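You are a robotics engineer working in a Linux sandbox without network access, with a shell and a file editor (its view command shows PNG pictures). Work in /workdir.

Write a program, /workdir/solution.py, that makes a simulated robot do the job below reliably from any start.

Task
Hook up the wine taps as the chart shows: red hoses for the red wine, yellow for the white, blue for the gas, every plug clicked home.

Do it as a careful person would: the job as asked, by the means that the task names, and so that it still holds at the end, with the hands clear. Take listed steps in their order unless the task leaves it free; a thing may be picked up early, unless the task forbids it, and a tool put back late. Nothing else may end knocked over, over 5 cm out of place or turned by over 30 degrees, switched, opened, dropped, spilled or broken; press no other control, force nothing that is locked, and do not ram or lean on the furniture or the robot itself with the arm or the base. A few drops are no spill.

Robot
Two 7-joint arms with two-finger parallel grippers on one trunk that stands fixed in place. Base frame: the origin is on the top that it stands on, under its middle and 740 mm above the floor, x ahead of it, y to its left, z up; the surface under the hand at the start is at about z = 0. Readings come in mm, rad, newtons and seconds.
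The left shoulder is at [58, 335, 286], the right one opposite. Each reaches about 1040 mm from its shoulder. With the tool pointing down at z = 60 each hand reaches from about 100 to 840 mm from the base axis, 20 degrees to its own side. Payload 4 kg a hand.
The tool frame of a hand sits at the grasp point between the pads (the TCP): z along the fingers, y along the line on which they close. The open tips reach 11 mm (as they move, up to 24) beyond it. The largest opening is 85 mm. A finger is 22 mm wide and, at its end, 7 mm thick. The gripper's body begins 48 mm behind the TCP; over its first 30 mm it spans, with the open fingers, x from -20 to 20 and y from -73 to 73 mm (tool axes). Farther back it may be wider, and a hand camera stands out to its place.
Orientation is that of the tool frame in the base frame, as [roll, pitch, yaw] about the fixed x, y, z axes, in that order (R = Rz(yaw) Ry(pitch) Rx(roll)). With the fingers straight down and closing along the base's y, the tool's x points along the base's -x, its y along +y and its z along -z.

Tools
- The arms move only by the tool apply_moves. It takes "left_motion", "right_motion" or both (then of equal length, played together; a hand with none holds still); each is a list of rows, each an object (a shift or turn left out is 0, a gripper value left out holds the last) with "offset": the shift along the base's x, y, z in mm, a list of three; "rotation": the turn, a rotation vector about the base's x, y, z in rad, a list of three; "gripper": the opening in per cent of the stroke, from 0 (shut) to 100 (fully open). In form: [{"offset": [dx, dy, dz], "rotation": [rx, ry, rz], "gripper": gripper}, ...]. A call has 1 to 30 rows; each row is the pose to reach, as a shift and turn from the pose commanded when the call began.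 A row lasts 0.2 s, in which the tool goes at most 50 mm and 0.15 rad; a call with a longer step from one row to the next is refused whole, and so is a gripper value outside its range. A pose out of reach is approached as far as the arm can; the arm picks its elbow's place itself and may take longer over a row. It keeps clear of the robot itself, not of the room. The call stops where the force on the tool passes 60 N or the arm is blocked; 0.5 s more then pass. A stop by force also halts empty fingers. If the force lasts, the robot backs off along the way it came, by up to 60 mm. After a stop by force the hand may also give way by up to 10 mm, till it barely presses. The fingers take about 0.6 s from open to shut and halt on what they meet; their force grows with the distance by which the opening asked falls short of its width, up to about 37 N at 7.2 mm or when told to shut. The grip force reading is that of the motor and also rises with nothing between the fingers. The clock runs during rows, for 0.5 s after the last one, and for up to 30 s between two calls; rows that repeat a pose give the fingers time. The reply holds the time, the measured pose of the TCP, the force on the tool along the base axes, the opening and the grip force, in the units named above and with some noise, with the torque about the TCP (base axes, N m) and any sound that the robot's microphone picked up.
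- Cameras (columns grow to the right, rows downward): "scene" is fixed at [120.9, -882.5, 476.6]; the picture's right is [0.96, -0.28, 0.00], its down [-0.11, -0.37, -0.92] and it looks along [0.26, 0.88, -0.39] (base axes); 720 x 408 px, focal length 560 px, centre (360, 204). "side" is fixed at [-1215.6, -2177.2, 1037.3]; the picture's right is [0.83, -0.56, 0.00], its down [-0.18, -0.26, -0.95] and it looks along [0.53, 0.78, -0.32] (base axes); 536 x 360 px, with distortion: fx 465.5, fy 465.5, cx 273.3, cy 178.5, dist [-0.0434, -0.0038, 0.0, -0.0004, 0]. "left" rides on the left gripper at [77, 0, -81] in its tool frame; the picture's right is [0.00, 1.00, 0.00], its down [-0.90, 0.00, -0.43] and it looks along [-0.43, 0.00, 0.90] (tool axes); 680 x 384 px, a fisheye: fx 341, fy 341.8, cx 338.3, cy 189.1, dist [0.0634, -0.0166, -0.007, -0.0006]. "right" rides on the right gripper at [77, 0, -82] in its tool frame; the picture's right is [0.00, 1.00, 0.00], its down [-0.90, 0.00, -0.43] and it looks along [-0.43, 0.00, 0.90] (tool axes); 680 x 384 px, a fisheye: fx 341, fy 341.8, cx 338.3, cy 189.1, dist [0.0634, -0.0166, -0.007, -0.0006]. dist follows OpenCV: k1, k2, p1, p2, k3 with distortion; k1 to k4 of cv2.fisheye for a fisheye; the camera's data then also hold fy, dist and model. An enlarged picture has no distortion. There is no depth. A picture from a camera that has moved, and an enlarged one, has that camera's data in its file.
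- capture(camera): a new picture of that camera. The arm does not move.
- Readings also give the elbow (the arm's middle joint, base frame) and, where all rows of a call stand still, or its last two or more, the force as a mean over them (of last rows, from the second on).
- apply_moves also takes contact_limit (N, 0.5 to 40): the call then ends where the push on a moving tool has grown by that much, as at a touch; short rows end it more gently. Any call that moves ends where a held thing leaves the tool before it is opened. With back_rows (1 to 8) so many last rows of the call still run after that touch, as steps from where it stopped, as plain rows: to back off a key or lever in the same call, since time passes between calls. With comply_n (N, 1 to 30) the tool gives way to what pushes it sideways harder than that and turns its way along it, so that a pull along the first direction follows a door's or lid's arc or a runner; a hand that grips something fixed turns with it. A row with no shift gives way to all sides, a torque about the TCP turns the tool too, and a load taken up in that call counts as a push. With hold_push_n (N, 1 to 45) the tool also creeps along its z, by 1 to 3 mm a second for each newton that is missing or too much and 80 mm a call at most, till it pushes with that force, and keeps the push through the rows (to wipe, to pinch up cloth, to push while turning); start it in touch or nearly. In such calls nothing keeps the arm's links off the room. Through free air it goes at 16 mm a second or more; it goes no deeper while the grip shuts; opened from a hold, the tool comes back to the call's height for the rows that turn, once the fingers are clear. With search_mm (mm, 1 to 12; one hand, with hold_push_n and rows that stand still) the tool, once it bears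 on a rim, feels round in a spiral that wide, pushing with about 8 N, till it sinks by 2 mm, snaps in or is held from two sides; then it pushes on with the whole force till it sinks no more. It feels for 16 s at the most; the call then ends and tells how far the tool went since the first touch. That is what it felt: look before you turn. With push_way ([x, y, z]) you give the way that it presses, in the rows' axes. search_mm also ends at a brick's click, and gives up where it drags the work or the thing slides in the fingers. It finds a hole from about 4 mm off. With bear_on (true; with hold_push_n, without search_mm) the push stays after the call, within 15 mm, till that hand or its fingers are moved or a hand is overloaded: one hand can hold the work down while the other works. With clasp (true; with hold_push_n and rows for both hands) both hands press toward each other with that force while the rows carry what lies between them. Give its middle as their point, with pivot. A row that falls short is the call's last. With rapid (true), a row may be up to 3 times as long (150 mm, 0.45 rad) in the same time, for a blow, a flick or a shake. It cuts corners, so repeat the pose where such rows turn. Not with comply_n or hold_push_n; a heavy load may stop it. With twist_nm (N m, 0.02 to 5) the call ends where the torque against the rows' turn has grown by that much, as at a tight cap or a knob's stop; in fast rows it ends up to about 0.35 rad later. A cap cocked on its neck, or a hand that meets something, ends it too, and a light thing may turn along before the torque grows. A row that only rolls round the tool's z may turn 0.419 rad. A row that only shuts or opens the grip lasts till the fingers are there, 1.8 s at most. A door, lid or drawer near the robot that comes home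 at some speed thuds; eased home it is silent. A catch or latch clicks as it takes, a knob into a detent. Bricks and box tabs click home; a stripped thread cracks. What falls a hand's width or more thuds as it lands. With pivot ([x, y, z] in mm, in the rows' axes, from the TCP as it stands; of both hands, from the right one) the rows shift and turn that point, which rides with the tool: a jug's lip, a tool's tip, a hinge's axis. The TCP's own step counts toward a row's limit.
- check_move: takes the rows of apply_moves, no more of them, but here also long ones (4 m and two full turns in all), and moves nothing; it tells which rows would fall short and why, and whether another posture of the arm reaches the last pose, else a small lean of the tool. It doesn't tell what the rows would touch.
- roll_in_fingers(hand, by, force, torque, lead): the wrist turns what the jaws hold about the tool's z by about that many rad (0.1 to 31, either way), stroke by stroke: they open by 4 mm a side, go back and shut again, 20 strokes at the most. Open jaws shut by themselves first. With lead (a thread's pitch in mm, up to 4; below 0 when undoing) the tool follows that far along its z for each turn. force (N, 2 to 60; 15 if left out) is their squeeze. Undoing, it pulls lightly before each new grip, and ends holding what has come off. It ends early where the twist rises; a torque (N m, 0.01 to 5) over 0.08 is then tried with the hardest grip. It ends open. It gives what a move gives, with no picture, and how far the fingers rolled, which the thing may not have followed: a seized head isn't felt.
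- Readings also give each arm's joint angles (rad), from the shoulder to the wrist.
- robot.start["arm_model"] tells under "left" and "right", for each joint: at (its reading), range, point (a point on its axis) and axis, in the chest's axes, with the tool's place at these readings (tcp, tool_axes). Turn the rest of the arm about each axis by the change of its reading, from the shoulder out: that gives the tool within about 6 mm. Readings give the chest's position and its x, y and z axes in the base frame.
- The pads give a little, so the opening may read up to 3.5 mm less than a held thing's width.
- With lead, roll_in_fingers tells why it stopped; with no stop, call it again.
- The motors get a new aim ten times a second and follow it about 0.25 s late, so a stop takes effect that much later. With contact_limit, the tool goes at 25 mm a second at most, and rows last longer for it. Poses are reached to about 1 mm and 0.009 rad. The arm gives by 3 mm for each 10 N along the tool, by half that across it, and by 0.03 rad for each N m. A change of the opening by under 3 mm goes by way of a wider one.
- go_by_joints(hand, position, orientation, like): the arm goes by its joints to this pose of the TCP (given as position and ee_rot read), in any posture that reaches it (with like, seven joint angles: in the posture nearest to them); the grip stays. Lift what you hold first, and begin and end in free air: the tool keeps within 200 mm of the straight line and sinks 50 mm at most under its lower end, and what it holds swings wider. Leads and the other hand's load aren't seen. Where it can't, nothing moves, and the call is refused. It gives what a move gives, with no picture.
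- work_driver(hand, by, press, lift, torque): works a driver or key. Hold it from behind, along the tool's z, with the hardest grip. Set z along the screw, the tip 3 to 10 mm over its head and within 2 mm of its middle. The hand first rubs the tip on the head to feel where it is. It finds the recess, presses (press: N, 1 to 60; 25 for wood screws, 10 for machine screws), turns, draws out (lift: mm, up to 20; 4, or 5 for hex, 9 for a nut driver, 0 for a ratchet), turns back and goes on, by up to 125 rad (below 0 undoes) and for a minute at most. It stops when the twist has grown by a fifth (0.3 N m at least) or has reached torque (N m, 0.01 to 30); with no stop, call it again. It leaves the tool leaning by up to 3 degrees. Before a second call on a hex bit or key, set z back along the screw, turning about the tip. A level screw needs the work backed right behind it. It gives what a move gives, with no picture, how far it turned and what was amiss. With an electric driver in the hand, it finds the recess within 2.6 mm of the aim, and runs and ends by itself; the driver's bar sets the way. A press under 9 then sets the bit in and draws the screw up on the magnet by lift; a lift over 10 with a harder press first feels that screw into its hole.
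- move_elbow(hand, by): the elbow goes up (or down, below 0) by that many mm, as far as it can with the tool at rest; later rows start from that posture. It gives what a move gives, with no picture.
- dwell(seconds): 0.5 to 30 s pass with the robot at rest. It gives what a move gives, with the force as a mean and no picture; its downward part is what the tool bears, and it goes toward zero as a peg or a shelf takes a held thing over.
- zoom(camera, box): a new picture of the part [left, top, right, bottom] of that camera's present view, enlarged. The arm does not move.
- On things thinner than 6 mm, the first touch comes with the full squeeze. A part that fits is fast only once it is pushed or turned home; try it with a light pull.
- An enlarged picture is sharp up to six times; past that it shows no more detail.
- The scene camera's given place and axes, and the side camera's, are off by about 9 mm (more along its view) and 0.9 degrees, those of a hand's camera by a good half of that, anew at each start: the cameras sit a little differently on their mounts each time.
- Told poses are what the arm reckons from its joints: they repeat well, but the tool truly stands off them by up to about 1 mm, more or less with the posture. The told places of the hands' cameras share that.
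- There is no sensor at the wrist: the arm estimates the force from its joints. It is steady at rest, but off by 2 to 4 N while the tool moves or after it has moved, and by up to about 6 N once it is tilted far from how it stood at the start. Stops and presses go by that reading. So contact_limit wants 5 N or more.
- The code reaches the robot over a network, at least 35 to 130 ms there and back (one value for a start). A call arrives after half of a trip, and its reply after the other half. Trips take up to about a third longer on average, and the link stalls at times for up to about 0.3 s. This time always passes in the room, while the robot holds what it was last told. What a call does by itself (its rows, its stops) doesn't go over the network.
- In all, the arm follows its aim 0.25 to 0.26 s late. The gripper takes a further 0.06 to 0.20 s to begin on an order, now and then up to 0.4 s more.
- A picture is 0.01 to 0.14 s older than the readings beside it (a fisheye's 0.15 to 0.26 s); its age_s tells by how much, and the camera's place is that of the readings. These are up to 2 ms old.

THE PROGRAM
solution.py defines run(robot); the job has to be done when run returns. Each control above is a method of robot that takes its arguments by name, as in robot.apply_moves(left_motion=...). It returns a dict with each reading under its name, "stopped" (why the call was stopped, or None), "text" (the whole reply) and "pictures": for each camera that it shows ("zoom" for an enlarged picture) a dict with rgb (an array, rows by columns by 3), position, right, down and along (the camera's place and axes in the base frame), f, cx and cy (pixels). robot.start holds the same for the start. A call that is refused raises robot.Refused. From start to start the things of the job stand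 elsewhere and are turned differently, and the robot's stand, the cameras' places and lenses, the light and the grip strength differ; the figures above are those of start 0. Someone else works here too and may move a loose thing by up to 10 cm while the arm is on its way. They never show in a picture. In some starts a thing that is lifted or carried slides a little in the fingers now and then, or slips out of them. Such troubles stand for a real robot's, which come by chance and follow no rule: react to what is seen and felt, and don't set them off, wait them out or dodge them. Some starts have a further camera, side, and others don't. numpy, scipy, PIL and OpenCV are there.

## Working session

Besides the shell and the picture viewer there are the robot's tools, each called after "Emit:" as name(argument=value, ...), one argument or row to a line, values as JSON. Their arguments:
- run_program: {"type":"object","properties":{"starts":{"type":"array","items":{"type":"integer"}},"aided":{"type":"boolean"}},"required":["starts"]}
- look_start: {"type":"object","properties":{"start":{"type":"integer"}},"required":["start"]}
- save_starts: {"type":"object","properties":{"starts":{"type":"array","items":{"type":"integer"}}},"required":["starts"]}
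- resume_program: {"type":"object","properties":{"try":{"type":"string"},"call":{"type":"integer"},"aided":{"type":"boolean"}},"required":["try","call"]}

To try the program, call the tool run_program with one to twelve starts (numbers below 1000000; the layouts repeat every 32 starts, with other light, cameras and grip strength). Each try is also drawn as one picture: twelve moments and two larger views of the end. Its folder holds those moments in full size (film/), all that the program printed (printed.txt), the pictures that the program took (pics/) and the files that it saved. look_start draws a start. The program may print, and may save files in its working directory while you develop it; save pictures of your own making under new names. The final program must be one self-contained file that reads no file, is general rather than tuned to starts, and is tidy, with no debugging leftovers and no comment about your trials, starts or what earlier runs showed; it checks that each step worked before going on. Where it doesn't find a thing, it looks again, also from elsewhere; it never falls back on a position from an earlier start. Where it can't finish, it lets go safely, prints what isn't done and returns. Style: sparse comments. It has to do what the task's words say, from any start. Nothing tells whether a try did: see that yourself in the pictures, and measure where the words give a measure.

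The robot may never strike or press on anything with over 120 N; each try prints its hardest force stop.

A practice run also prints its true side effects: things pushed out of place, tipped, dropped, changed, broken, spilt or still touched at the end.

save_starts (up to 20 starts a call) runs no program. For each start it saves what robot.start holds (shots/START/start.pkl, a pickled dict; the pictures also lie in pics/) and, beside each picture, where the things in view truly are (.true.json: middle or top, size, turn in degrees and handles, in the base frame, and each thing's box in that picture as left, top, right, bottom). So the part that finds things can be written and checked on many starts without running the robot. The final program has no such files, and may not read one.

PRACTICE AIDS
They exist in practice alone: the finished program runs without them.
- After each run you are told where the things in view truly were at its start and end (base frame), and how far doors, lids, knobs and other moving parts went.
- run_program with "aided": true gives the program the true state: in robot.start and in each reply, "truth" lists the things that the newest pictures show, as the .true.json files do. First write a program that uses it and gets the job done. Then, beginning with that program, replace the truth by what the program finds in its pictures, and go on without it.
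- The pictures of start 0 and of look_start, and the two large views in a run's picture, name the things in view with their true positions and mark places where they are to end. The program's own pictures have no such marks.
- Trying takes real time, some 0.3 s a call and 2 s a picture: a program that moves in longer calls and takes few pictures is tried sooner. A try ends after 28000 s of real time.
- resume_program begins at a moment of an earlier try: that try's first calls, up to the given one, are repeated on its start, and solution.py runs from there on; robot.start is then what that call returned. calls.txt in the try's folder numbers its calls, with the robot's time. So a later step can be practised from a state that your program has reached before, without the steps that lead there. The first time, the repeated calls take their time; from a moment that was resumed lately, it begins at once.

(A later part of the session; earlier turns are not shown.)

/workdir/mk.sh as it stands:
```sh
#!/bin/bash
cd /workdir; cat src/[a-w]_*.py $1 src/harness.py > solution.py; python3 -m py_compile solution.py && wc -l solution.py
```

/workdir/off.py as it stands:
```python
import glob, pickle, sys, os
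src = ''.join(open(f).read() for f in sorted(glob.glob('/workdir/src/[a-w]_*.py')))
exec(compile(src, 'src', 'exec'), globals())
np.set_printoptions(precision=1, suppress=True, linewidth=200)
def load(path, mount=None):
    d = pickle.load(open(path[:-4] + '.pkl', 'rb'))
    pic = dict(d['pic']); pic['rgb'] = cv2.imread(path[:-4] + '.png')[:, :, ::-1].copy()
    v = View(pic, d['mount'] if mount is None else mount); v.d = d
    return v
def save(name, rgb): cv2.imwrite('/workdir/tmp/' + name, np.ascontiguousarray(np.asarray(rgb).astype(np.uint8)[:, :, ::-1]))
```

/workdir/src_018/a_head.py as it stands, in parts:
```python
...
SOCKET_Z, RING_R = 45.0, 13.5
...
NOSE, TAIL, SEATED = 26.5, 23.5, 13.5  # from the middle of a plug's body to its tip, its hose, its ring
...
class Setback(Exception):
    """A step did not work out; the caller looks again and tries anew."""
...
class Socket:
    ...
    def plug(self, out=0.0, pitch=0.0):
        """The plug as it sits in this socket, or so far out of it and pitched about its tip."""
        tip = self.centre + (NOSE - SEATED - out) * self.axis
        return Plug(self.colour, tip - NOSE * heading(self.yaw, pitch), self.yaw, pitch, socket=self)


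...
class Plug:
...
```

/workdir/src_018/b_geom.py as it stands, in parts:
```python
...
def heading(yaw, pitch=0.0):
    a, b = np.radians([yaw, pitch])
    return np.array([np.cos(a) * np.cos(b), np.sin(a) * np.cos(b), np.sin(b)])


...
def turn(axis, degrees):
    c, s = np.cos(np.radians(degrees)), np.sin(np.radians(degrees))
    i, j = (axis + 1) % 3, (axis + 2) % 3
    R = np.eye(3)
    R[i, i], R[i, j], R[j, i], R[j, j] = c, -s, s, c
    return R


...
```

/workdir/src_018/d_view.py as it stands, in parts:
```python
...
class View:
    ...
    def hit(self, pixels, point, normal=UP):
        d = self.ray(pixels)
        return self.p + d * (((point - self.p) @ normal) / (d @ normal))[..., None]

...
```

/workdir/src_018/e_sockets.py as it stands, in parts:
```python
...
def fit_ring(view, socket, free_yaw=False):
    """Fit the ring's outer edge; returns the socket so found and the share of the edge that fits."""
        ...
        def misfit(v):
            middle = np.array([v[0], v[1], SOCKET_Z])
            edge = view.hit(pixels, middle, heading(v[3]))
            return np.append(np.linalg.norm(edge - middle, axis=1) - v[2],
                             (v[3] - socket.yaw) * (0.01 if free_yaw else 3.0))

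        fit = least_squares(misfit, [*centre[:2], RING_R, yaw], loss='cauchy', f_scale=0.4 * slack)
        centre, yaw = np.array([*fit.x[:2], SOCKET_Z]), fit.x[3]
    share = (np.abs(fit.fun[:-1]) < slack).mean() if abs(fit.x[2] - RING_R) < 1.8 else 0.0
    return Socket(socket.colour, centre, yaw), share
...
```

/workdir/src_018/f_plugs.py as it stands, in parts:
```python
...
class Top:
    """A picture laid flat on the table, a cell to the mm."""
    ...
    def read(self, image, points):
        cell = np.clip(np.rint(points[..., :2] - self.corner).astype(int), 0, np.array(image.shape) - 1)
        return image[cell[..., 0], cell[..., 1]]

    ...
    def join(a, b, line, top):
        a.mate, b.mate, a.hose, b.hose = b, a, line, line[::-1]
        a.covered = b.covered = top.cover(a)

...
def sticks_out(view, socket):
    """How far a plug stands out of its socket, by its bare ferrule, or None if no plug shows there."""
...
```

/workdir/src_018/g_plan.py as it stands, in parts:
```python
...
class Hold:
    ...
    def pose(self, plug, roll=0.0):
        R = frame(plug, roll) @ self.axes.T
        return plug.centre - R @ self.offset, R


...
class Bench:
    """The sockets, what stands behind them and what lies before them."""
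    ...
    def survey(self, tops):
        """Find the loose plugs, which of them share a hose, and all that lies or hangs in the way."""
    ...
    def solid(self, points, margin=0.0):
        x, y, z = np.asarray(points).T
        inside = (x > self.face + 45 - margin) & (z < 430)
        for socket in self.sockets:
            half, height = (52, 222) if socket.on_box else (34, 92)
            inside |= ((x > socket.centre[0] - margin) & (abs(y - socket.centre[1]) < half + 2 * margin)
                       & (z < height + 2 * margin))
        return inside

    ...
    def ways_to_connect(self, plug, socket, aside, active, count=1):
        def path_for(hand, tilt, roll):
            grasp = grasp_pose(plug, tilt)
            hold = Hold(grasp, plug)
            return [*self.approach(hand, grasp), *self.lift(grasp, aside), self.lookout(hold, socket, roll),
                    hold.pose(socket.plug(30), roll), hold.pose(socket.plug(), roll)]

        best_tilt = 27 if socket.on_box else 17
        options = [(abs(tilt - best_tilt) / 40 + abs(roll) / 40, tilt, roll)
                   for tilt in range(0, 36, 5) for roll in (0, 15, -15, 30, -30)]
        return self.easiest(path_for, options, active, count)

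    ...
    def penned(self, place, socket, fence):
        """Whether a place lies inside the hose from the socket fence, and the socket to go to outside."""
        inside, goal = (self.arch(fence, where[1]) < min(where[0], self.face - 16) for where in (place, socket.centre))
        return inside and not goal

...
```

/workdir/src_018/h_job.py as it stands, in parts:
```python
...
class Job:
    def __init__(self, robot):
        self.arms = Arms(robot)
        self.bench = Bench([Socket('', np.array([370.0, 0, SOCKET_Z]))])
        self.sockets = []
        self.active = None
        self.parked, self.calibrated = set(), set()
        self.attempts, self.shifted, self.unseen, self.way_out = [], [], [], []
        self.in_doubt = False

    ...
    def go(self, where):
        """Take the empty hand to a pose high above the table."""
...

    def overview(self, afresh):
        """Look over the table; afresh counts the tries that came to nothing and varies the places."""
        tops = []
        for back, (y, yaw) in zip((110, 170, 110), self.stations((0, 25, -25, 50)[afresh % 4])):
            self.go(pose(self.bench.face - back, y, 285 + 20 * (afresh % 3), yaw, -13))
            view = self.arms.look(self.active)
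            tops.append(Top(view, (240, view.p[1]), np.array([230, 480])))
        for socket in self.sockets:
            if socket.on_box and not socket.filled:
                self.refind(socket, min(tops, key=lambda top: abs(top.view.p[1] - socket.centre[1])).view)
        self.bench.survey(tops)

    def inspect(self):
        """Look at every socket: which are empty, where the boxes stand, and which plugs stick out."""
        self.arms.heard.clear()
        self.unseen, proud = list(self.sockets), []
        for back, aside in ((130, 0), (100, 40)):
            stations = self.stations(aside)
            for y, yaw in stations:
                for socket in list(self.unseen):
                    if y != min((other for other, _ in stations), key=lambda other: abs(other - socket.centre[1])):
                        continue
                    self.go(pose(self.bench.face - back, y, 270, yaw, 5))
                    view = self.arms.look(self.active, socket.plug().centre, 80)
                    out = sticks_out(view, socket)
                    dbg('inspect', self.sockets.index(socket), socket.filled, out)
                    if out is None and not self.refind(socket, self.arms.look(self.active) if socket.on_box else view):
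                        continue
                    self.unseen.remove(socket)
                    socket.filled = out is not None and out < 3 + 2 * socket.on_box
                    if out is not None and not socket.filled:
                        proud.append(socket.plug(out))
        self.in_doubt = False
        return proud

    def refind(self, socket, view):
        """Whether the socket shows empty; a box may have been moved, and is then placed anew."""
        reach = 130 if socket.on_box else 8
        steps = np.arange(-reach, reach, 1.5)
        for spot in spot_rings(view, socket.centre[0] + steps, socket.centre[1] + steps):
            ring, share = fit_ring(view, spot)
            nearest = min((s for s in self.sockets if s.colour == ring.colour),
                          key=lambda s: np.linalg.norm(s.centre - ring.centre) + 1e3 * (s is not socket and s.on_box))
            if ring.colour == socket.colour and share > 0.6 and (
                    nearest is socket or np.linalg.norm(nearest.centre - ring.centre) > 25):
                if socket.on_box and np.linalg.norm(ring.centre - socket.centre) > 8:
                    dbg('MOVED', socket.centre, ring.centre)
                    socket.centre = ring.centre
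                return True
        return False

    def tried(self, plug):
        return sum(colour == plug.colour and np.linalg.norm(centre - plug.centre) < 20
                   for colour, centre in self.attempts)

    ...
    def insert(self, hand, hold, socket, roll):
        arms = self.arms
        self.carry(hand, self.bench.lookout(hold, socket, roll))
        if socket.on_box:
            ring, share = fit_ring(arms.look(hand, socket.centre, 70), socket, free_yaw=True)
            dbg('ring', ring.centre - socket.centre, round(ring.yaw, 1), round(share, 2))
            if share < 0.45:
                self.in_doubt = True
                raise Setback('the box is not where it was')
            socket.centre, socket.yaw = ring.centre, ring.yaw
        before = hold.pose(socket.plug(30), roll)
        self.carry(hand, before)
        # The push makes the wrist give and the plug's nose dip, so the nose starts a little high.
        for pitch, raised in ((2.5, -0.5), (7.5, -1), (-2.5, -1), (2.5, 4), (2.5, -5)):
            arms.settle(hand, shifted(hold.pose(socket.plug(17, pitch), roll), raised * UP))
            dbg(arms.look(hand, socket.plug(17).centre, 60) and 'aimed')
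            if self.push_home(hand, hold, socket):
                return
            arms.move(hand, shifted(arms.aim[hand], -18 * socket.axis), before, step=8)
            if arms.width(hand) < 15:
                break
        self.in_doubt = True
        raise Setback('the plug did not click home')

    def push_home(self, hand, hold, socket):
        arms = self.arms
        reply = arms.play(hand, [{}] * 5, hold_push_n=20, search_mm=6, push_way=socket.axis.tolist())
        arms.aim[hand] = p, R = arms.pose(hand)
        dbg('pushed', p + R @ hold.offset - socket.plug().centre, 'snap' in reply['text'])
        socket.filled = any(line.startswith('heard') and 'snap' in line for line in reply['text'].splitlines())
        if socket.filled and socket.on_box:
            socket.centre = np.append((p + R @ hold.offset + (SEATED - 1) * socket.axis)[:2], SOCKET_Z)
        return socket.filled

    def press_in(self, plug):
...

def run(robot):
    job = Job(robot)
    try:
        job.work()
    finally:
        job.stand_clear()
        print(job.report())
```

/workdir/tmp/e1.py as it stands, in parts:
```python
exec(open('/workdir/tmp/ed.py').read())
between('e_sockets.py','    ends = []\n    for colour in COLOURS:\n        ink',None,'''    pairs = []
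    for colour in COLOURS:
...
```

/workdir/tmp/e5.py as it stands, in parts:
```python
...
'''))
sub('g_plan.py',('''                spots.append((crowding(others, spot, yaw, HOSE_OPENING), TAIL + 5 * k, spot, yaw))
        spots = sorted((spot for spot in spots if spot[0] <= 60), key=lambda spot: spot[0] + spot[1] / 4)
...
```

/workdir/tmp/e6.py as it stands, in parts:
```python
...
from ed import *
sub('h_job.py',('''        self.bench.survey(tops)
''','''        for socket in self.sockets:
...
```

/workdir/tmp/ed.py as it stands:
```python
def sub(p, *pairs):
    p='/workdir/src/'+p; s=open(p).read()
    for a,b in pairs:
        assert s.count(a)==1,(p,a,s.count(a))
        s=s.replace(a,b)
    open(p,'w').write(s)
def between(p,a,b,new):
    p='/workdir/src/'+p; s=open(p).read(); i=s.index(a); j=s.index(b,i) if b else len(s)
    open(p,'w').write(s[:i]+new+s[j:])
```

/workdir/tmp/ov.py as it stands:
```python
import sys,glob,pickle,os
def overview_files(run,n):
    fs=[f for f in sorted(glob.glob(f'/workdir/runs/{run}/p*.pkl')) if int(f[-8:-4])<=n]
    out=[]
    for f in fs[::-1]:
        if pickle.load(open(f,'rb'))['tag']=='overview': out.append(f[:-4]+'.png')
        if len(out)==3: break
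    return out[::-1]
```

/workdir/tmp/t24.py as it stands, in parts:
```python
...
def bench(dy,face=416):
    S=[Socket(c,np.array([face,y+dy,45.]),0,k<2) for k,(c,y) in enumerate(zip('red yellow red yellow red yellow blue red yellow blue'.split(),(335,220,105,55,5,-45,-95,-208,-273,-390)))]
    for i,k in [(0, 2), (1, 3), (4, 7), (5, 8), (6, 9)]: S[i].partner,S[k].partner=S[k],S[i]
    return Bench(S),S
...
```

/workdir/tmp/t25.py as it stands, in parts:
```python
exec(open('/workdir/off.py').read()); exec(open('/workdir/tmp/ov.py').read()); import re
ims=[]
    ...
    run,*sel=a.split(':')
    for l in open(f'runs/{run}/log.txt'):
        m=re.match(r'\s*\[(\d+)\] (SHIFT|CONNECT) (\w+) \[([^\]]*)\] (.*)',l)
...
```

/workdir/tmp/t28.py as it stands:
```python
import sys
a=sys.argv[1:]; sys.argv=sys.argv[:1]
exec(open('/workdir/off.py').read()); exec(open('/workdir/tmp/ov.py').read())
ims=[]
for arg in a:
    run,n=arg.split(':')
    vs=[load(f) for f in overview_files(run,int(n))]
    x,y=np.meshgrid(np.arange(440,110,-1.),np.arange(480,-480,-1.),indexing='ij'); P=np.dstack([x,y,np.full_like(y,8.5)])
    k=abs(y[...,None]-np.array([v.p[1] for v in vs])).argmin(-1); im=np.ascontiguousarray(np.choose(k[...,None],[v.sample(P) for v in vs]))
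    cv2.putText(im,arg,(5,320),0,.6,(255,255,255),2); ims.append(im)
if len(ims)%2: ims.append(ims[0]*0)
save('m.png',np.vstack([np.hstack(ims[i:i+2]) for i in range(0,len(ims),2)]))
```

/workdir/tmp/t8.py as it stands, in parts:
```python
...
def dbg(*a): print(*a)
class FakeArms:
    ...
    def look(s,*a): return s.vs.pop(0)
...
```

View /workdir/tmp/m.png

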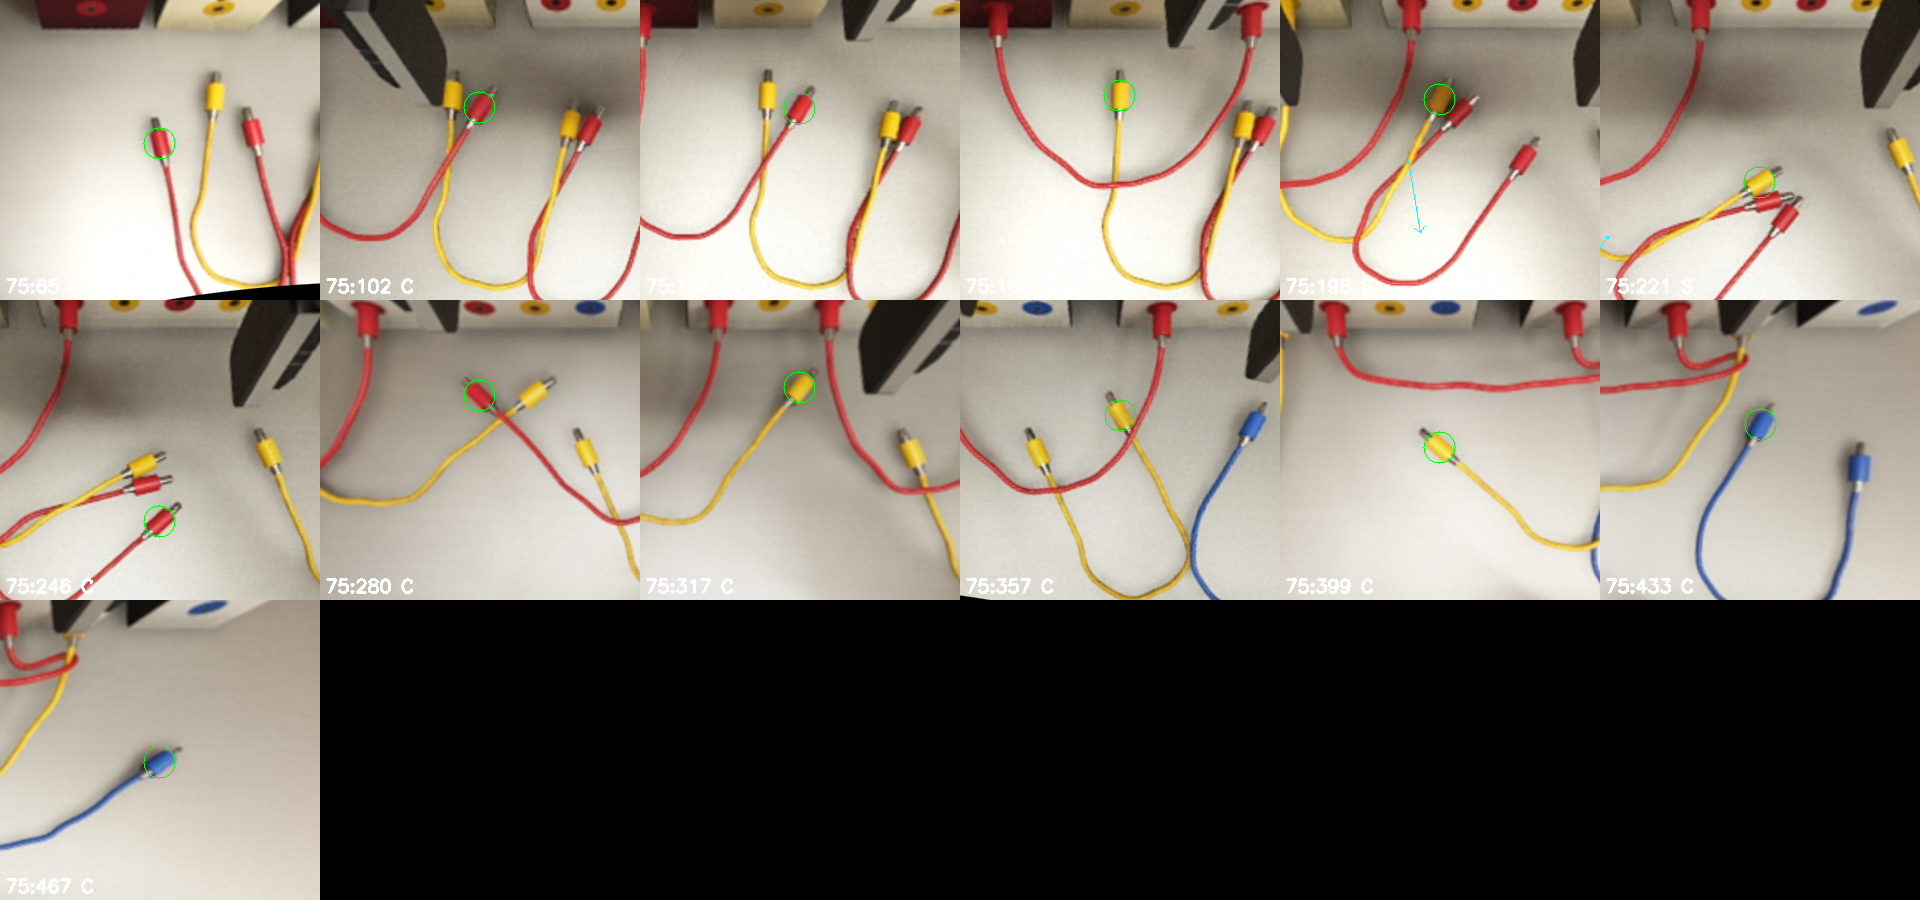

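```bash
cd /workdir; cat > tmp/t33.py <<'E'
exec(open('/workdir/off.py').read()); exec(open('/workdir/tmp/ov.py').read()); import re
out=[]
for r in sorted(glob.glob('runs/01[578]_*')):
    run=r[5:]; L=open(r+'/log.txt').read().split('\n')
    for i,l in enumerate(L):
        m=re.match(r'\s*\[(\d+)\] CONNECT (\w+) \[([^\]]*)\] (\d)',l)
        if not m: continue
        n=int(m[1]); c=np.array(m[3].split(),float); k=int(m[4])
        d=pickle.load(open(f'{r}/p{n:04d}.pkl','rb'))
        S=[Socket(cc,np.array(p),y,j<2,None,f) for j,(cc,p,y,f) in enumerate(d['sockets'])]
        for a,b in [(0,2),(1,3),(4,7),(5,8),(6,9)]: S[a].partner,S[b].partner=S[b],S[a]
        B=Bench(S); pen=[j for j,s in enumerate(S) if s.filled and s.partner.filled and j<S.index(s.partner) and B.penned(c,S[k],s)]
        if pen:
            nxt=next(x for x in L[i+1:] if re.search('SETBACK|pushed.*True|END',x))
            print(run,n,m[2],c,k,'pen',pen,nxt.strip()[:70]); 
            n2=[int(x) for x in re.findall(r'\[(\d+)\] (?:CONNECT|SHIFT)','\n'.join(L[i+1:]))]
            out+= [f'{run}:{n}',f'{run}:{n2[0]}'] if n2 else []
print(' '.join(out))
E
python3 tmp/t33.py
```

```text
015_start11 404 red [ 327.8 -217.1    8.4] 4 pen [5, 6] [432] pushed [2.3 1.9 0.4] True
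015_start17 320 yellow [ 342.7 -148.3    8.4] 8 pen [4] [347] pushed [-1.7 -0.1  0.5] True
015_start6 225 yellow [ 342.2 -193.1    8.4] 5 pen [6] [246] pushed [ 1.1  0.2 -0.2] True
015_start7 197 yellow [ 342.3 -150.7    8.4] 5 pen [6] [222] pushed [0.1 0.2 0.6] True
017_start33 311 red [349.5 124.1   8.4] 4 pen [1] [337] pushed [ 0.1 -1.4  0.6] True
017_start43 593 yellow [ 314.9 -167.1    8.4] 3 pen [5] [618] pushed [ 1.  -1.  -0.2] True
018_start75 357 yellow [ 324.8 -272.4    8.4] 8 pen [4] [387] pushed [0.7 0.2 0.5] True
015_start11:404 015_start11:444 015_start17:320 015_start17:359 015_start6:225 015_start6:258 015_start7:197 015_start7:234 017_start33:311 017_start33:349 017_start43:593 017_start43:630 018_start75:357 018_start75:399
```

```bash
cd /workdir; python3 tmp/t28.py 015_start17:320 015_start17:359 015_start6:225 015_start6:258 015_start7:197 015_start7:234 017_start33:311 017_start33:349 017_start43:593 017_start43:630 && python3 -c "
import cv2; im=cv2.imread('/workdir/tmp/m.png'); cv2.imwrite('/workdir/tmp/m.png',cv2.resize(im,None,fx=.75,fy=.75,interpolation=cv2.INTER_AREA))"
```

```text
(no output)
```

View /workdir/tmp/m.png

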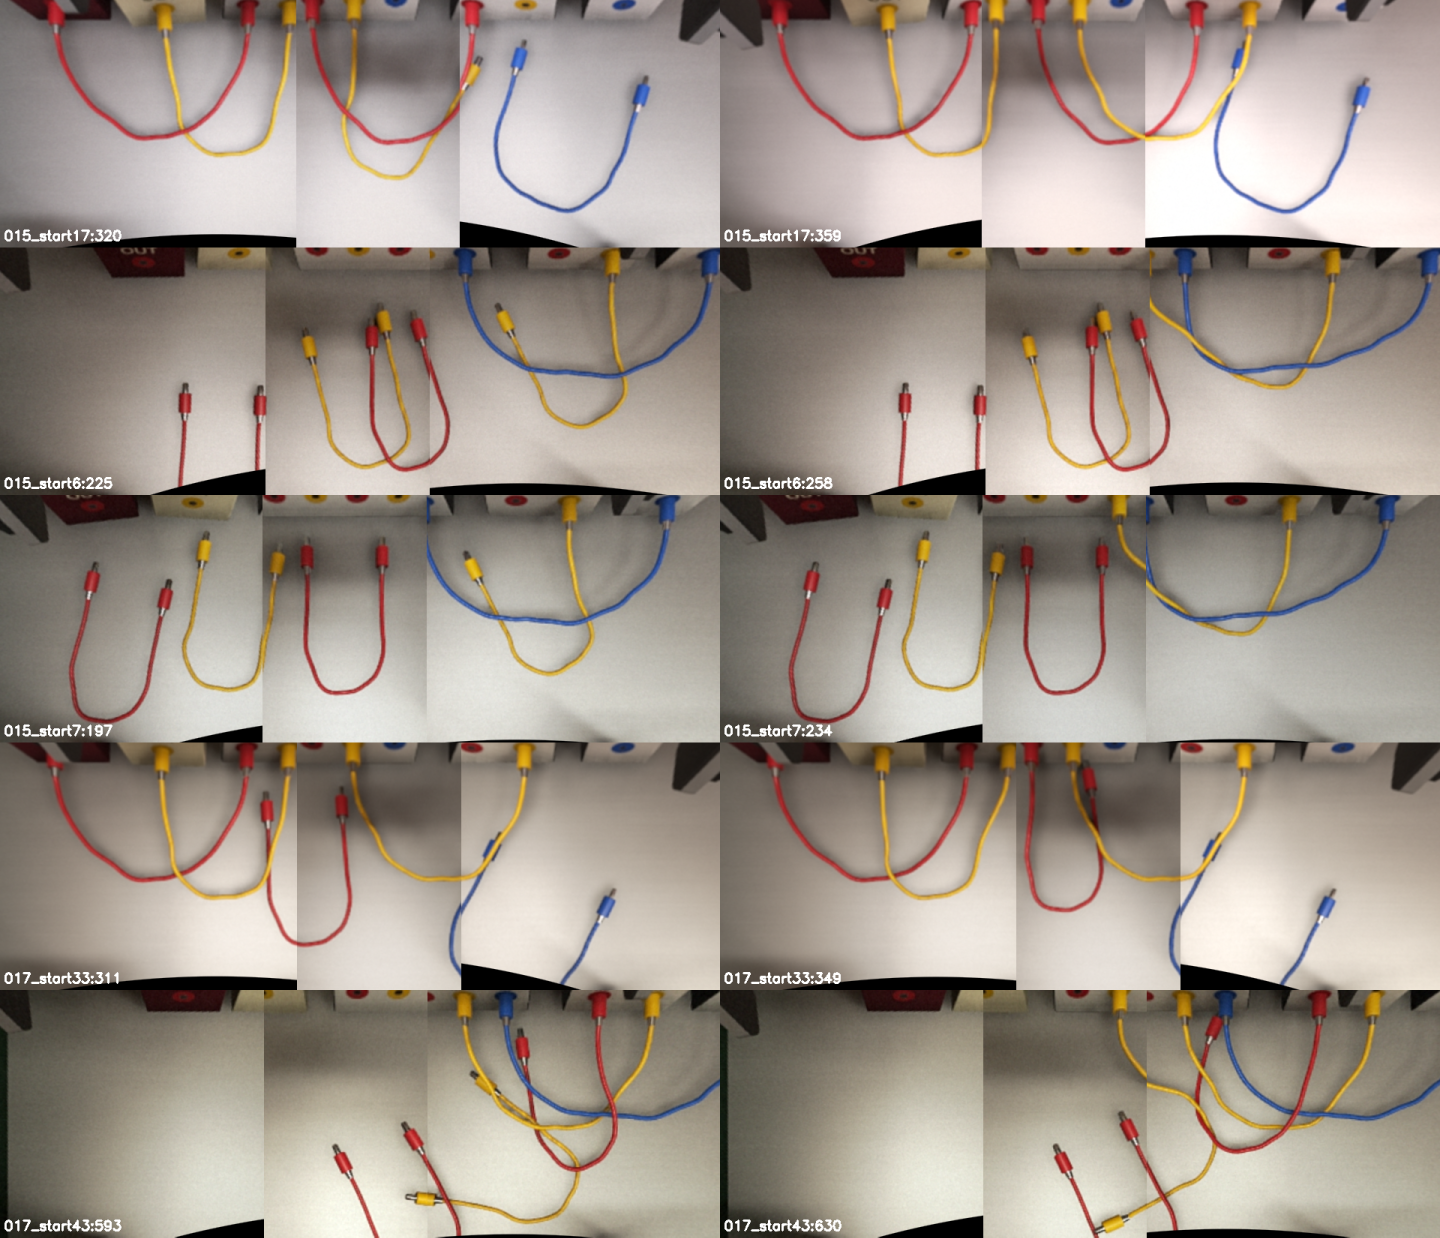

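```bash
cd /workdir; cat > tmp/e40.py <<'E'
exec(open('/workdir/tmp/ed.py').read())
sub('e_sockets.py',
('''            edge = view.hit(pixels, middle, heading(v[3]))
            return np.append(np.linalg.norm(edge - middle, axis=1) - v[2],
                             (v[3] - socket.yaw) * (0.01 if free_yaw else 3.0))

        fit = least_squares(misfit, [*centre[:2], RING_R, yaw], loss='cauchy', f_scale=0.4 * slack)
        centre, yaw = np.array([*fit.x[:2], SOCKET_Z]), fit.x[3]
''','''            edge = view.hit(pixels, middle, heading(v[3] if free_yaw else socket.yaw))
            return np.append(np.linalg.norm(edge - middle, axis=1) - v[2], 0.01 * (v[3] - socket.yaw))

        fit = least_squares(misfit, [*centre[:2], RING_R, yaw], loss='cauchy', f_scale=0.4 * slack)
        centre, yaw = np.array([*fit.x[:2], SOCKET_Z]), fit.x[3]
'''))
sub('g_plan.py',
('''        x, y, z = np.asarray(points).T
        inside = (x > self.face + 45 - margin) & (z < 430)
        for socket in self.sockets:
            half, height = (52, 222) if socket.on_box else (34, 92)
            inside |= ((x > socket.centre[0] - margin) & (abs(y - socket.centre[1]) < half + 2 * margin)
                       & (z < height + 2 * margin))
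''','''        inside = (points[:, 0] > self.face + 45 - margin) & (points[:, 2] < 430)
        for socket in self.sockets:
            half, height = (52, 222) if socket.on_box else (34, 92)
            along, across, _ = ((points - socket.centre) @ turn(2, socket.yaw)).T
            inside |= (along > -margin) & (abs(across) < half + 2 * margin) & (points[:, 2] < height + 2 * margin)
'''))
between('h_job.py','    def overview(self','    def inspect(self','''    def overview(self, afresh):
        """Look over the table; afresh counts the tries that came to nothing and varies the places."""
        tops, stations = [], self.stations((0, 25, -25, 50)[afresh % 4])
        for back, (y, yaw) in zip((110, 170, 110), stations):
            self.go(pose(self.bench.face - back, y, 285 + 20 * (afresh % 3), yaw, -13))
            view = self.arms.look(self.active)
            tops.append(Top(view, (240, view.p[1]), np.array([230, 480])))
            for socket in nearest_to(y, stations, self.sockets):
                if socket.on_box and not socket.filled and self.refind(socket, view):
                    self.measure_box(socket)
        self.bench.survey(tops)

''')
sub('h_job.py',
('''                for socket in list(self.unseen):
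                    if y != min((other for other, _ in stations), key=lambda other: abs(other - socket.centre[1])):
                        continue
''','''                for socket in nearest_to(y, stations, self.unseen):
'''),
('''    def tried(self, plug):''','''    def measure_box(self, socket):
        """Place a box's socket anew, and take its heading if the whole ring shows; returns whether it was seen."""
        view = self.arms.look(self.active, socket.centre, 70)
        ring, share = fit_ring(view, socket, free_yaw=True)
        dbg('ring', self.sockets.index(socket), ring.centre - socket.centre, round(ring.yaw, 1), round(share, 2))
        if share < 0.9:
            ring, share = fit_ring(view, socket)
            dbg('part', ring.centre - socket.centre, round(ring.yaw, 1), round(share, 2))
        if share > 0.4:
            socket.centre, socket.yaw = ring.centre, ring.yaw
        return share > 0.4

    def tried(self, plug):'''),
('''        if socket.on_box:
            ring, share = fit_ring(arms.look(hand, socket.centre, 70), socket, free_yaw=True)
            dbg('ring', ring.centre - socket.centre, round(ring.yaw, 1), round(share, 2))
            if share < 0.45:
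                self.in_doubt = True
                raise Setback('the box is not where it was')
            socket.centre, socket.yaw = ring.centre, ring.yaw
''','''        if socket.on_box and not self.measure_box(socket):
            self.in_doubt = True
            raise Setback('the box is not where it was')
'''),
('''        if socket.filled and socket.on_box:
            socket.centre = np.append((p + R @ hold.offset + (SEATED - 1) * socket.axis)[:2], SOCKET_Z)
        return socket.filled
''','''        if socket.filled:
            felt = np.append((p + R @ hold.offset + (SEATED - 1) * socket.axis)[:2], SOCKET_Z)
            self.trim_aim((felt - socket.centre) @ heading(socket.yaw + 90))
            if socket.on_box:
                socket.centre = felt
        return socket.filled

    def trim_aim(self, miss):
        """Average away how far beside their sockets, as the cameras place them, the plugs go in."""
        trim = np.clip(miss, -2.5, 2.5) / sum(s.filled for s in self.sockets)
        for socket in self.sockets:
            socket.centre = socket.centre + [0, trim, 0]
        for mount in self.arms.mount.values():
            mount[0] += trim
'''),
('''def run(robot):''','''def nearest_to(y, stations, sockets):
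    """The sockets that are seen better from the station at y than from the others."""
    return [s for s in sockets if y == min(stations, key=lambda station: abs(station[0] - s.centre[1]))[0]]


def run(robot):'''))
E
python3 tmp/e40.py && ./mk.sh; cat tmp/t24.py; cat tmp/t8.py | head -30
```

```text
1564 solution.py
exec(open('/workdir/off.py').read())
def dbg(*a): pass
def bench(dy,face=416):
    S=[Socket(c,np.array([face,y+dy,45.]),0,k<2) for k,(c,y) in enumerate(zip('red yellow red yellow red yellow blue red yellow blue'.split(),(335,220,105,55,5,-45,-95,-208,-273,-390)))]
    for i,k in [(0, 2), (1, 3), (4, 7), (5, 8), (6, 9)]: S[i].partner,S[k].partner=S[k],S[i]
    return Bench(S),S
if __name__=='__main__':
  b,S=bench(-100)
  for yaw in (0,30,60,90,120):
    print('yaw',yaw)
    for x in (120,180,220,260,300):
        row=''
        for y in range(300,-400,-50):
            w=b.ways_to_connect(Plug('yellow',np.array([x,y,8.4]),yaw),S[1],np.zeros(3),'left')
            row+=f'{w[0].hand[0]}{w[0].tilt:<3}' if w else ' .  '
        print(x,row)
exec(open('/workdir/off.py').read()); import time
def dbg(*a): print(*a)
class FakeArms:
    def __init__(s,vs): s.vs=list(vs); s.aim={'left':pose(300,0,300),'right':pose(300,0,300)}
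    def look(s,*a): return s.vs.pop(0)
def replay(files,hand='right'):
    vs=[load(f) for f in files]; j=Job.__new__(Job); j.arms=FakeArms(vs); j.active=hand; j.attempts=[]; j.shifted=list(globals().get("SH",[])); j.go=lambda w:None
    S=j.sockets=[Socket(c,p,y,k<2,None,f) for k,(c,p,y,f) in enumerate(vs[0].d['sockets'])]
    for i,k in [(0, 2), (1, 3), (4, 7), (5, 8), (6, 9)]: S[i].partner,S[k].partner=S[k],S[i]
    j.bench=Bench(S); j.stations=lambda a:[(0,0)]*len(vs)
    j.connect=lambda p,so,aside,ways: print('-> connect',p.colour,p.centre,S.index(so),aside,ways[0].hand,ways[0].tilt)
    j.shift=lambda p,spot,ways: print('-> shift',p.colour,p.centre,spot,ways[0].hand,ways[0].tilt,ways[0].path[-1][0]-ways[0].path[3][0])
    t=time.time(); j.overview(0); t1=time.time(); j.next_step(); print('time',round(t1-t,1),round(time.time()-t1,1)); return j,vs
def draw(j,vs):
    x,y=np.meshgrid(np.arange(460,100,-1.),np.arange(520,-520,-1.),indexing='ij'); P=np.dstack([x,y,np.full_like(y,8.5)])
    k=abs(y[...,None]-np.array([v.p[1] for v in vs])).argmin(-1); im=np.choose(k[...,None],[v.sample(P) for v in vs])
    cl=np.zeros_like(im)
    pts=np.concatenate(list(j.bench.clutter.values())); pts=pts[np.argsort(pts[:,2])]
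    for px,py,pz in pts:
        if 100<px<460 and abs(py)<518: cl[int(460-px):int(462-px),int(520-py):int(522-py)]=cv2.applyColorMap(np.uint8([[pz*5+25]]),cv2.COLORMAP_JET)[0,0,::-1]
    return np.vstack([im,cl])
if len(sys.argv)>1:
    j,vs=replay([f'runs/{sys.argv[1]}/p{int(n):04d}.png' for n in sys.argv[2:]]); save('m.png',draw(j,vs))
```

```bash
cd /workdir; cat > tmp/e41.py <<'E'
exec(open('/workdir/tmp/ed.py').read())
between('h_job.py','    def overview(self','    def refind(self','''    def overview(self, afresh):
        """Look over the table; afresh counts the tries that came to nothing and varies the places."""
        tops = []
        for back, (y, yaw) in zip((110, 170, 110), self.stations((0, 25, -25, 50)[afresh % 4])):
            self.go(pose(self.bench.face - back, y, 285 + 20 * (afresh % 3), yaw, -13))
            view = self.arms.look(self.active)
            tops.append(Top(view, (240, view.p[1]), np.array([230, 480])))
        for socket in self.sockets:
            if socket.on_box and not socket.filled:
                self.refind(socket, min(tops, key=lambda top: abs(top.view.p[1] - socket.centre[1])).view)
        self.bench.survey(tops)

    def inspect(self):
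        """Look at every socket: which are empty, how the boxes stand, and which plugs stick out."""
        self.arms.heard.clear()
        self.unseen, proud = list(self.sockets), []
        for back, aside in ((130, 0), (100, 40)):
            stations = self.stations(aside)
            for y, yaw in stations:
                for socket in list(self.unseen):
                    if y != min((other for other, _ in stations), key=lambda other: abs(other - socket.centre[1])):
                        continue
                    self.go(pose(self.bench.face - back, y, 270, yaw, 5))
                    view = self.arms.look(self.active, socket.plug().centre, 80)
                    out = sticks_out(view, socket)
                    dbg('inspect', self.sockets.index(socket), socket.filled, out)
                    if out is None and not self.shows_empty(socket, view):
                        continue
                    self.unseen.remove(socket)
                    socket.filled = out is not None and out < 3 + 2 * socket.on_box
                    if out is not None and not socket.filled:
                        proud.append(socket.plug(out))
        self.in_doubt = False
        return proud

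    def shows_empty(self, socket, view):
        if socket.on_box:
            return self.refind(socket, self.arms.look(self.active)) and self.measure_box(socket)
        return self.refind(socket, view)

''')
sub('h_job.py',('''def nearest_to(y, stations, sockets):
    """The sockets that are seen better from the station at y than from the others."""
    return [s for s in sockets if y == min(stations, key=lambda station: abs(station[0] - s.centre[1]))[0]]


''',''),
('''self.way_out = [], [], [], []
        self.in_doubt = False''','''self.way_out = [], [], [], []
        self.in_doubt = True'''),
('''"""Whether the socket shows empty; a box may have been moved, and is then placed anew."""''','''"""Whether the socket's ring shows round its hole; a box may have been moved, and is then placed anew."""'''))
E
python3 tmp/e41.py && ./mk.sh; cat > tmp/t34.py <<'E'
exec(open('/workdir/tmp/t24.py').read().split("if __name__")[0])
for face in (416,365):
 for dy in (-115,0,115):
  for k in (0,1):
    row=''
    for yaw in (-10,-7,-4,0,4,7,10):
        b,S=bench(dy,face); S[k].yaw=yaw
        if abs(yaw)>0: S[k].centre[0]-=8
        for s in S[2:]: s.filled=True
        w=b.ways_to_connect(Plug(S[k].colour,np.array([face-90,S[k].centre[1]-30,8.4]),0),S[k],np.zeros(3),'left')
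        row+=f'{w[0].hand[0]}{w[0].tilt:<3}{w[0].roll:<4}' if w else ' .      '
    print(face,dy,k,row)
E
python3 tmp/t34.py
```

```text
1566 solution.py
416 -115 0 r25 0   r25 0   r25 0   r25 0   r25 0   r25 0   r25 0   
416 -115 1 r25 0   r25 0   r25 0   r25 0   r25 0   r25 0   r25 0   
416 0 0  .       .       .       .       .       .       .      
416 0 1 r25 0   r25 0   r25 0   r25 0   r25 0   r25 0   r25 0   
416 115 0  .       .       .       .       .       .       .      
416 115 1  .       .       .       .       .       .       .      
365 -115 0 r25 0   r25 0   r25 0   r25 0   r25 0   r25 0   r25 0   
365 -115 1 r25 0   r25 0   r25 0   r25 0   r25 0   r25 0   r25 0   
365 0 0  .       .       .       .       .       .       .      
365 0 1 r25 0   r25 0   r25 0   r25 0   r25 0   r25 0   r25 0   
365 115 0  .       .       .       .       .       .       .      
365 115 1  .       .       .       .       .       .       .      
```

```bash
cd /workdir; grep -A1 -hE "CONNECT.* [01] \[" runs/01[78]_*/log.txt | grep -vE "^--" | paste - - | sed -E 's/ +/ /g' | cut -c1-120 | head -60; grep -h "calibrated right" runs/018_start59/log.txt; grep -E "way " runs/018_start59/log.txt | head -12
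```

```text
 [219] CONNECT yellow [280. 208.7 8.4] 1 [0. 0. 0.]	 [221] way right 25 0 20 0.83
 [331] CONNECT red [347.5 254.8 8.4] 0 [0. 0. 0.]	 [335] way right 30 0 0 0.57
 [69] CONNECT yellow [282.1 171.4 8.4] 1 [0. 0. 0.]	 [73] way right 25 0 0 0.3
 [214] CONNECT red [340.4 326.2 8.4] 0 [0. 0. 0.]	 [218] way right 25 15 0 0.68
 [68] CONNECT yellow [261.5 215.3 8.4] 1 [0. 0. 0.]	 [72] way right 25 0 0 0.39
 [181] CONNECT red [336.8 300. 8.4] 0 [0. 0. 0.]	 [183] way right 30 0 0 0.39
 [542] CONNECT yellow [371.2 249.4 8.4] 1 [0. 0. 0.]	 [544] way right 30 0 0 0.08
 [613] CONNECT red [327.8 401.9 8.4] 0 [0. 0. 0.]	 [615] way right 30 30 0 0.83
 [299] CONNECT red [329. 331.8 8.4] 0 [0. 0. 0.]	 [301] way right 25 15 0 0.42
 [432] CONNECT yellow [266. 178.2 8.4] 1 [0. 0. 0.]	 [436] way right 25 0 0 0.3
 [630] CONNECT yellow [128.6 -43.5 8.4] 1 [0. 0. 0.]	 [632] way left 25 0 0 0.7
 [722] CONNECT red [194.2 63.7 8.4] 0 [0. 0. 0.]	 [724] way left 25 30 0 1.14
 [314] CONNECT yellow [331.2 207.2 8.4] 1 [0. 0. 0.]	 [318] way right 25 0 0 0.3
 [448] CONNECT red [344.2 275.6 8.4] 0 [0. 0. 0.]	 [450] way right 30 0 0 0.27
 [75] CONNECT red [252. 216. 8.4] 0 [0. 0. 0.]	 [79] way right 25 0 0 0.3
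 [406] CONNECT yellow [371.7 176. 8.4] 1 [0. 0. 0.]	 [410] way right 25 0 0 0.3
 [65] CONNECT red [243.8 177.3 8.4] 0 [0. 0. 0.]	 [69] way right 30 0 0 0.43
 [474] CONNECT yellow [314. 123.4 8.4] 1 [0. 0. 0.]	 [475] way right 35 0 0 0.61
 [68] CONNECT yellow [291.7 136.5 8.4] 1 [0. 0. 0.]	 [72] way right 25 0 0 0.3
 [313] CONNECT red [331.8 303.3 8.4] 0 [0. 0. 0.]	 [315] way right 25 15 0 0.48
 [277] CONNECT yellow [339.5 238.4 8.4] 1 [0. 0. 0.]	 [281] way right 25 0 0 0.3
 [389] CONNECT red [335.6 301.1 8.4] 0 [0. 0. 0.]	 [391] way right 30 0 0 0.37
 [74] CONNECT red [276.5 257.5 8.4] 0 [0. 0. 0.]	 [78] way right 25 15 0 0.68
 [440] CONNECT yellow [342.5 209. 8.4] 1 [0. 0. 0.]	 [444] way right 25 0 0 0.3
 [69] CONNECT yellow [295.9 117.2 8.4] 1 [0. 0. 0.]	 [73] way right 30 0 0 0.44
 [444] CONNECT red [268. 276.7 8.4] 0 [0. 0. 0.]	 [446] way right 25 0 0 0.82
 [347] CONNECT yellow [297.3 227.8 8.4] 1 [0. 0. 0.]	 [349] way right 25 0 0 0.14
 [416] CONNECT red [284. 305.7 8.4] 0 [0. 0. 0.]	 [418] way right 25 15 0 0.47
 [299] CONNECT yellow [369.4 328. 8.4] 1 [0. 0. 0.]	 [300] way right 25 0 0 0.92
 [496] CONNECT red [301.5 418.3 8.4] 0 [0. 0. 0.]	 [498] way right 25 30 20 1.51
 [365] CONNECT yellow [346.1 180.8 8.4] 1 [0. 0. 0.]	 [370] way right 25 0 0 0.3
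 [499] CONNECT red [331.1 349.2 8.4] 0 [0. 0. 0.]	 [501] way right 25 15 0 0.44
 [330] CONNECT yellow [318.5 208. 8.4] 1 [0. 0. 0.]	 [334] way right 25 0 0 0.31
 [435] CONNECT red [328.1 311. 8.4] 0 [0. 0. 0.]	 [437] way right 30 0 0 0.45
 [331] CONNECT yellow [320.7 236.3 8.4] 1 [0. 0. 0.]	 [335] way right 25 0 0 0.3
 [438] CONNECT red [294.6 314.5 8.4] 0 [0. 0. 0.]	 [440] way right 30 0 0 0.88
 [235] CONNECT yellow [357.9 114.9 8.4] 1 [0. 0. 0.]	 [239] way right 25 0 0 0.3
 [344] CONNECT red [312.2 312.9 8.4] 0 [0. 0. 0.]	 [346] way right 30 0 0 0.58
 [68] CONNECT yellow [254.1 124.6 8.4] 1 [0. 0. 0.]	 [72] way right 25 0 0 0.32
 [253] CONNECT red [267.8 283.4 8.4] 0 [0. 0. 0.]	 [255] way right 25 0 0 0.81
 [139] CONNECT red [265.1 204.6 8.4] 0 [0. 0. 0.]	 [143] way right 25 0 0 0.3
 [305] CONNECT yellow [311.9 161.7 8.4] 1 [0. 0. 0.]	 [309] way right 25 0 0 0.3
 [68] CONNECT yellow [262.5 215.2 8.4] 1 [0. 0. 0.]	 [72] way right 25 0 0 0.39
 [242] CONNECT red [336.2 295.5 8.4] 0 [0. 0. 0.]	 [244] way right 30 0 0 0.34
 [65] CONNECT red [296.8 165.1 8.4] 0 [0. 0. 0.]	 [69] way right 25 0 0 0.3
 [160] CONNECT yellow [344.7 118.5 8.4] 1 [0. 0. 0.]	 [162] way right 25 0 0 0.05
 [68] CONNECT red [276.8 259.7 8.4] 0 [0. 0. 0.]	 [72] way right 25 15 0 0.68
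 [406] CONNECT yellow [343. 210.2 8.4] 1 [0. 0. 0.]	 [410] way right 25 0 0 0.3
  [30] calibrated right [-0.1 -2.8  3.6 -0.  -0.2 -0.4] 0.16 r[415.1 337.6] y[415.2 223.1] r[415.4 107.9] y[415.4  57.6] r[415.6   7.4] y[415.7 -42.6] b[415.6 -92.8] r[ 416.2 -205.9] y[ 416.4 -270. ] b[ 416.4 -388.5]
  [71] way left 15 0 0 0.05
  [107] way left 15 0 0 0.05
  [140] way left 15 0 0 0.05
  [177] way left 0 0 0 0.0
  [201] way left 15 -15 0 0.42
  [237] way left 25 0 0 0.3
  [273] way left 0 0 0 0.09
  [296] way left 15 0 0 0.16
  [334] way right 25 0 0 0.31
  [369] way right 15 0 0 0.05
  [403] way right 15 0 0 0.05
  [437] way right 30 0 0 0.45
```

```bash
cd /workdir; sed -i 's/np.array(\[face-90,S\[k\].centre\[1\]-30,8.4\]),0)/np.array([face-80,min(200,S[k].centre[1]-30),8.4]),10)/' tmp/t34.py; python3 tmp/t34.py; grep -h "calibrated right" runs/01[578]_*/log.txt | sed -E 's/.* r\[([^]]*)\] y\[([^]]*)\] r.* y.* r.* y.* b.* r.* y.* b.*/\1 | \2/' | sort -u | awk '{printf "%s; ", $0}'
```

```text
416 -115 0 r25 0   r25 0   r25 0   r25 0   r25 0   r25 0   r25 0   
416 -115 1 r30 0   r30 0   r30 0   r30 0   r30 0   l25 0   l25 0   
416 0 0 r25 15  r25 15  r25 15  r30 0   r30 0   r25 0   r25 0   
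416 0 1 r25 0   r25 0   r25 0   r25 0   r25 0   r25 0   r25 0   
416 115 0 r25 30  r25 30  r25 30  r25 30  r30 30  r30 30  r30 15  
416 115 1 r25 15  r25 15  r25 15  r30 0   r30 0   r25 0   r25 0   
365 -115 0 r25 0   r25 0   r25 0   r25 0   r25 0   r25 0   r25 0   
365 -115 1 r30 0   r30 0   r30 0   r30 0   r30 0   r30 0   r30 0   
365 0 0  .      r25 30  r25 30  r25 15  r25 15  r25 15  r25 15  
365 0 1 r25 0   r25 0   r25 0   r25 0   r25 0   r25 0   r25 0   
365 115 0  .       .       .       .       .       .       .      
365 115 1  .      r25 30  r25 30  r25 15  r25 15  r25 15  r25 15  
364.  336.1 | 364.2 221.4; 401.5 383.4 | 414.8 268.4; 401.6 342.7 | 403.3 225.7; 403.  285.1 | 414.1 169.7; 407.  341.9 | 414.8 221.3; 407.8 437.8 | 413.9 318. ; 407.9 441.2 | 413.9 321.2; 410.3 344.1 | 413.7 223.6; 413.6 334.4 | 399.4 209.2; 413.7 332.9 | 413.7 217.6; 413.9 285.4 | 414.1 170. ; 413.9 336.4 | 403.4 214.9; 414.  435.1 | 413.9 319.4; 414.1 332.7 | 412.3 210.1; 414.2 382.6 | 414.3 267.7; 414.2 386.1 | 413.9 271.4; 414.3 232.5 | 413.7 117.4; 414.3 285.7 | 414.1 171.1; 414.7 342.2 | 412.5 215.2; 414.9 333.9 | 411.  202.8; 415.  237.2 | 414.5 121.4; 415.  336.2 | 404.1 218.8; 415.1 337.6 | 415.2 223.1; 415.4 334.8 | 406.2 205.2; 415.4 335.6 | 413.4 208.9; 415.5 385.1 | 411.5 256.3; 415.8 334.7 | 405.3 217.1; 415.8 385.6 | 411.9 257.2; 415.9 384.9 | 416.  270.2; 416.1 336.  | 408.6 216.5; 416.1 384.6 | 410.6 255.8; 416.3 236.9 | 415.9 121.3; 416.6 240.  | 412.2 113.1; 417.4 332.8 | 417.1 217.6; 
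```

```bash
cd /workdir; sed -i 's/for roll in (0, 15, -15, 30, -30)\]/for roll in (0, 15, -15, 30, -30, 45, -45)]/' src/g_plan.py; time python3 tmp/t34.py
```

```text
416 -115 0 r25 0   r25 0   r25 0   r25 0   r25 0   r25 0   r25 0   
416 -115 1 r30 0   r30 0   r30 0   r30 0   r30 0   l25 0   l25 0   
416 0 0 r25 15  r25 15  r25 15  r30 0   r30 0   r25 0   r25 0   
416 0 1 r25 0   r25 0   r25 0   r25 0   r25 0   r25 0   r25 0   
416 115 0 r25 30  r25 30  r25 30  r25 30  r30 30  r30 30  r30 15  
416 115 1 r25 15  r25 15  r25 15  r30 0   r30 0   r25 0   r25 0   
365 -115 0 r25 0   r25 0   r25 0   r25 0   r25 0   r25 0   r25 0   
365 -115 1 r30 0   r30 0   r30 0   r30 0   r30 0   r30 0   r30 0   
365 0 0 r25 45  r25 30  r25 30  r25 15  r25 15  r25 15  r25 15  
365 0 1 r25 0   r25 0   r25 0   r25 0   r25 0   r25 0   r25 0   
365 115 0 r15 45  r15 45  r20 45  r25 45  r25 45  r25 45   .      
365 115 1 r25 45  r25 30  r25 30  r25 15  r25 15  r25 15  r25 15  
real	0m2.174s
user	0m2.308s
sys	0m0.060s
```

```bash
cd /workdir; ./mk.sh
```

```text
1566 solution.py
```

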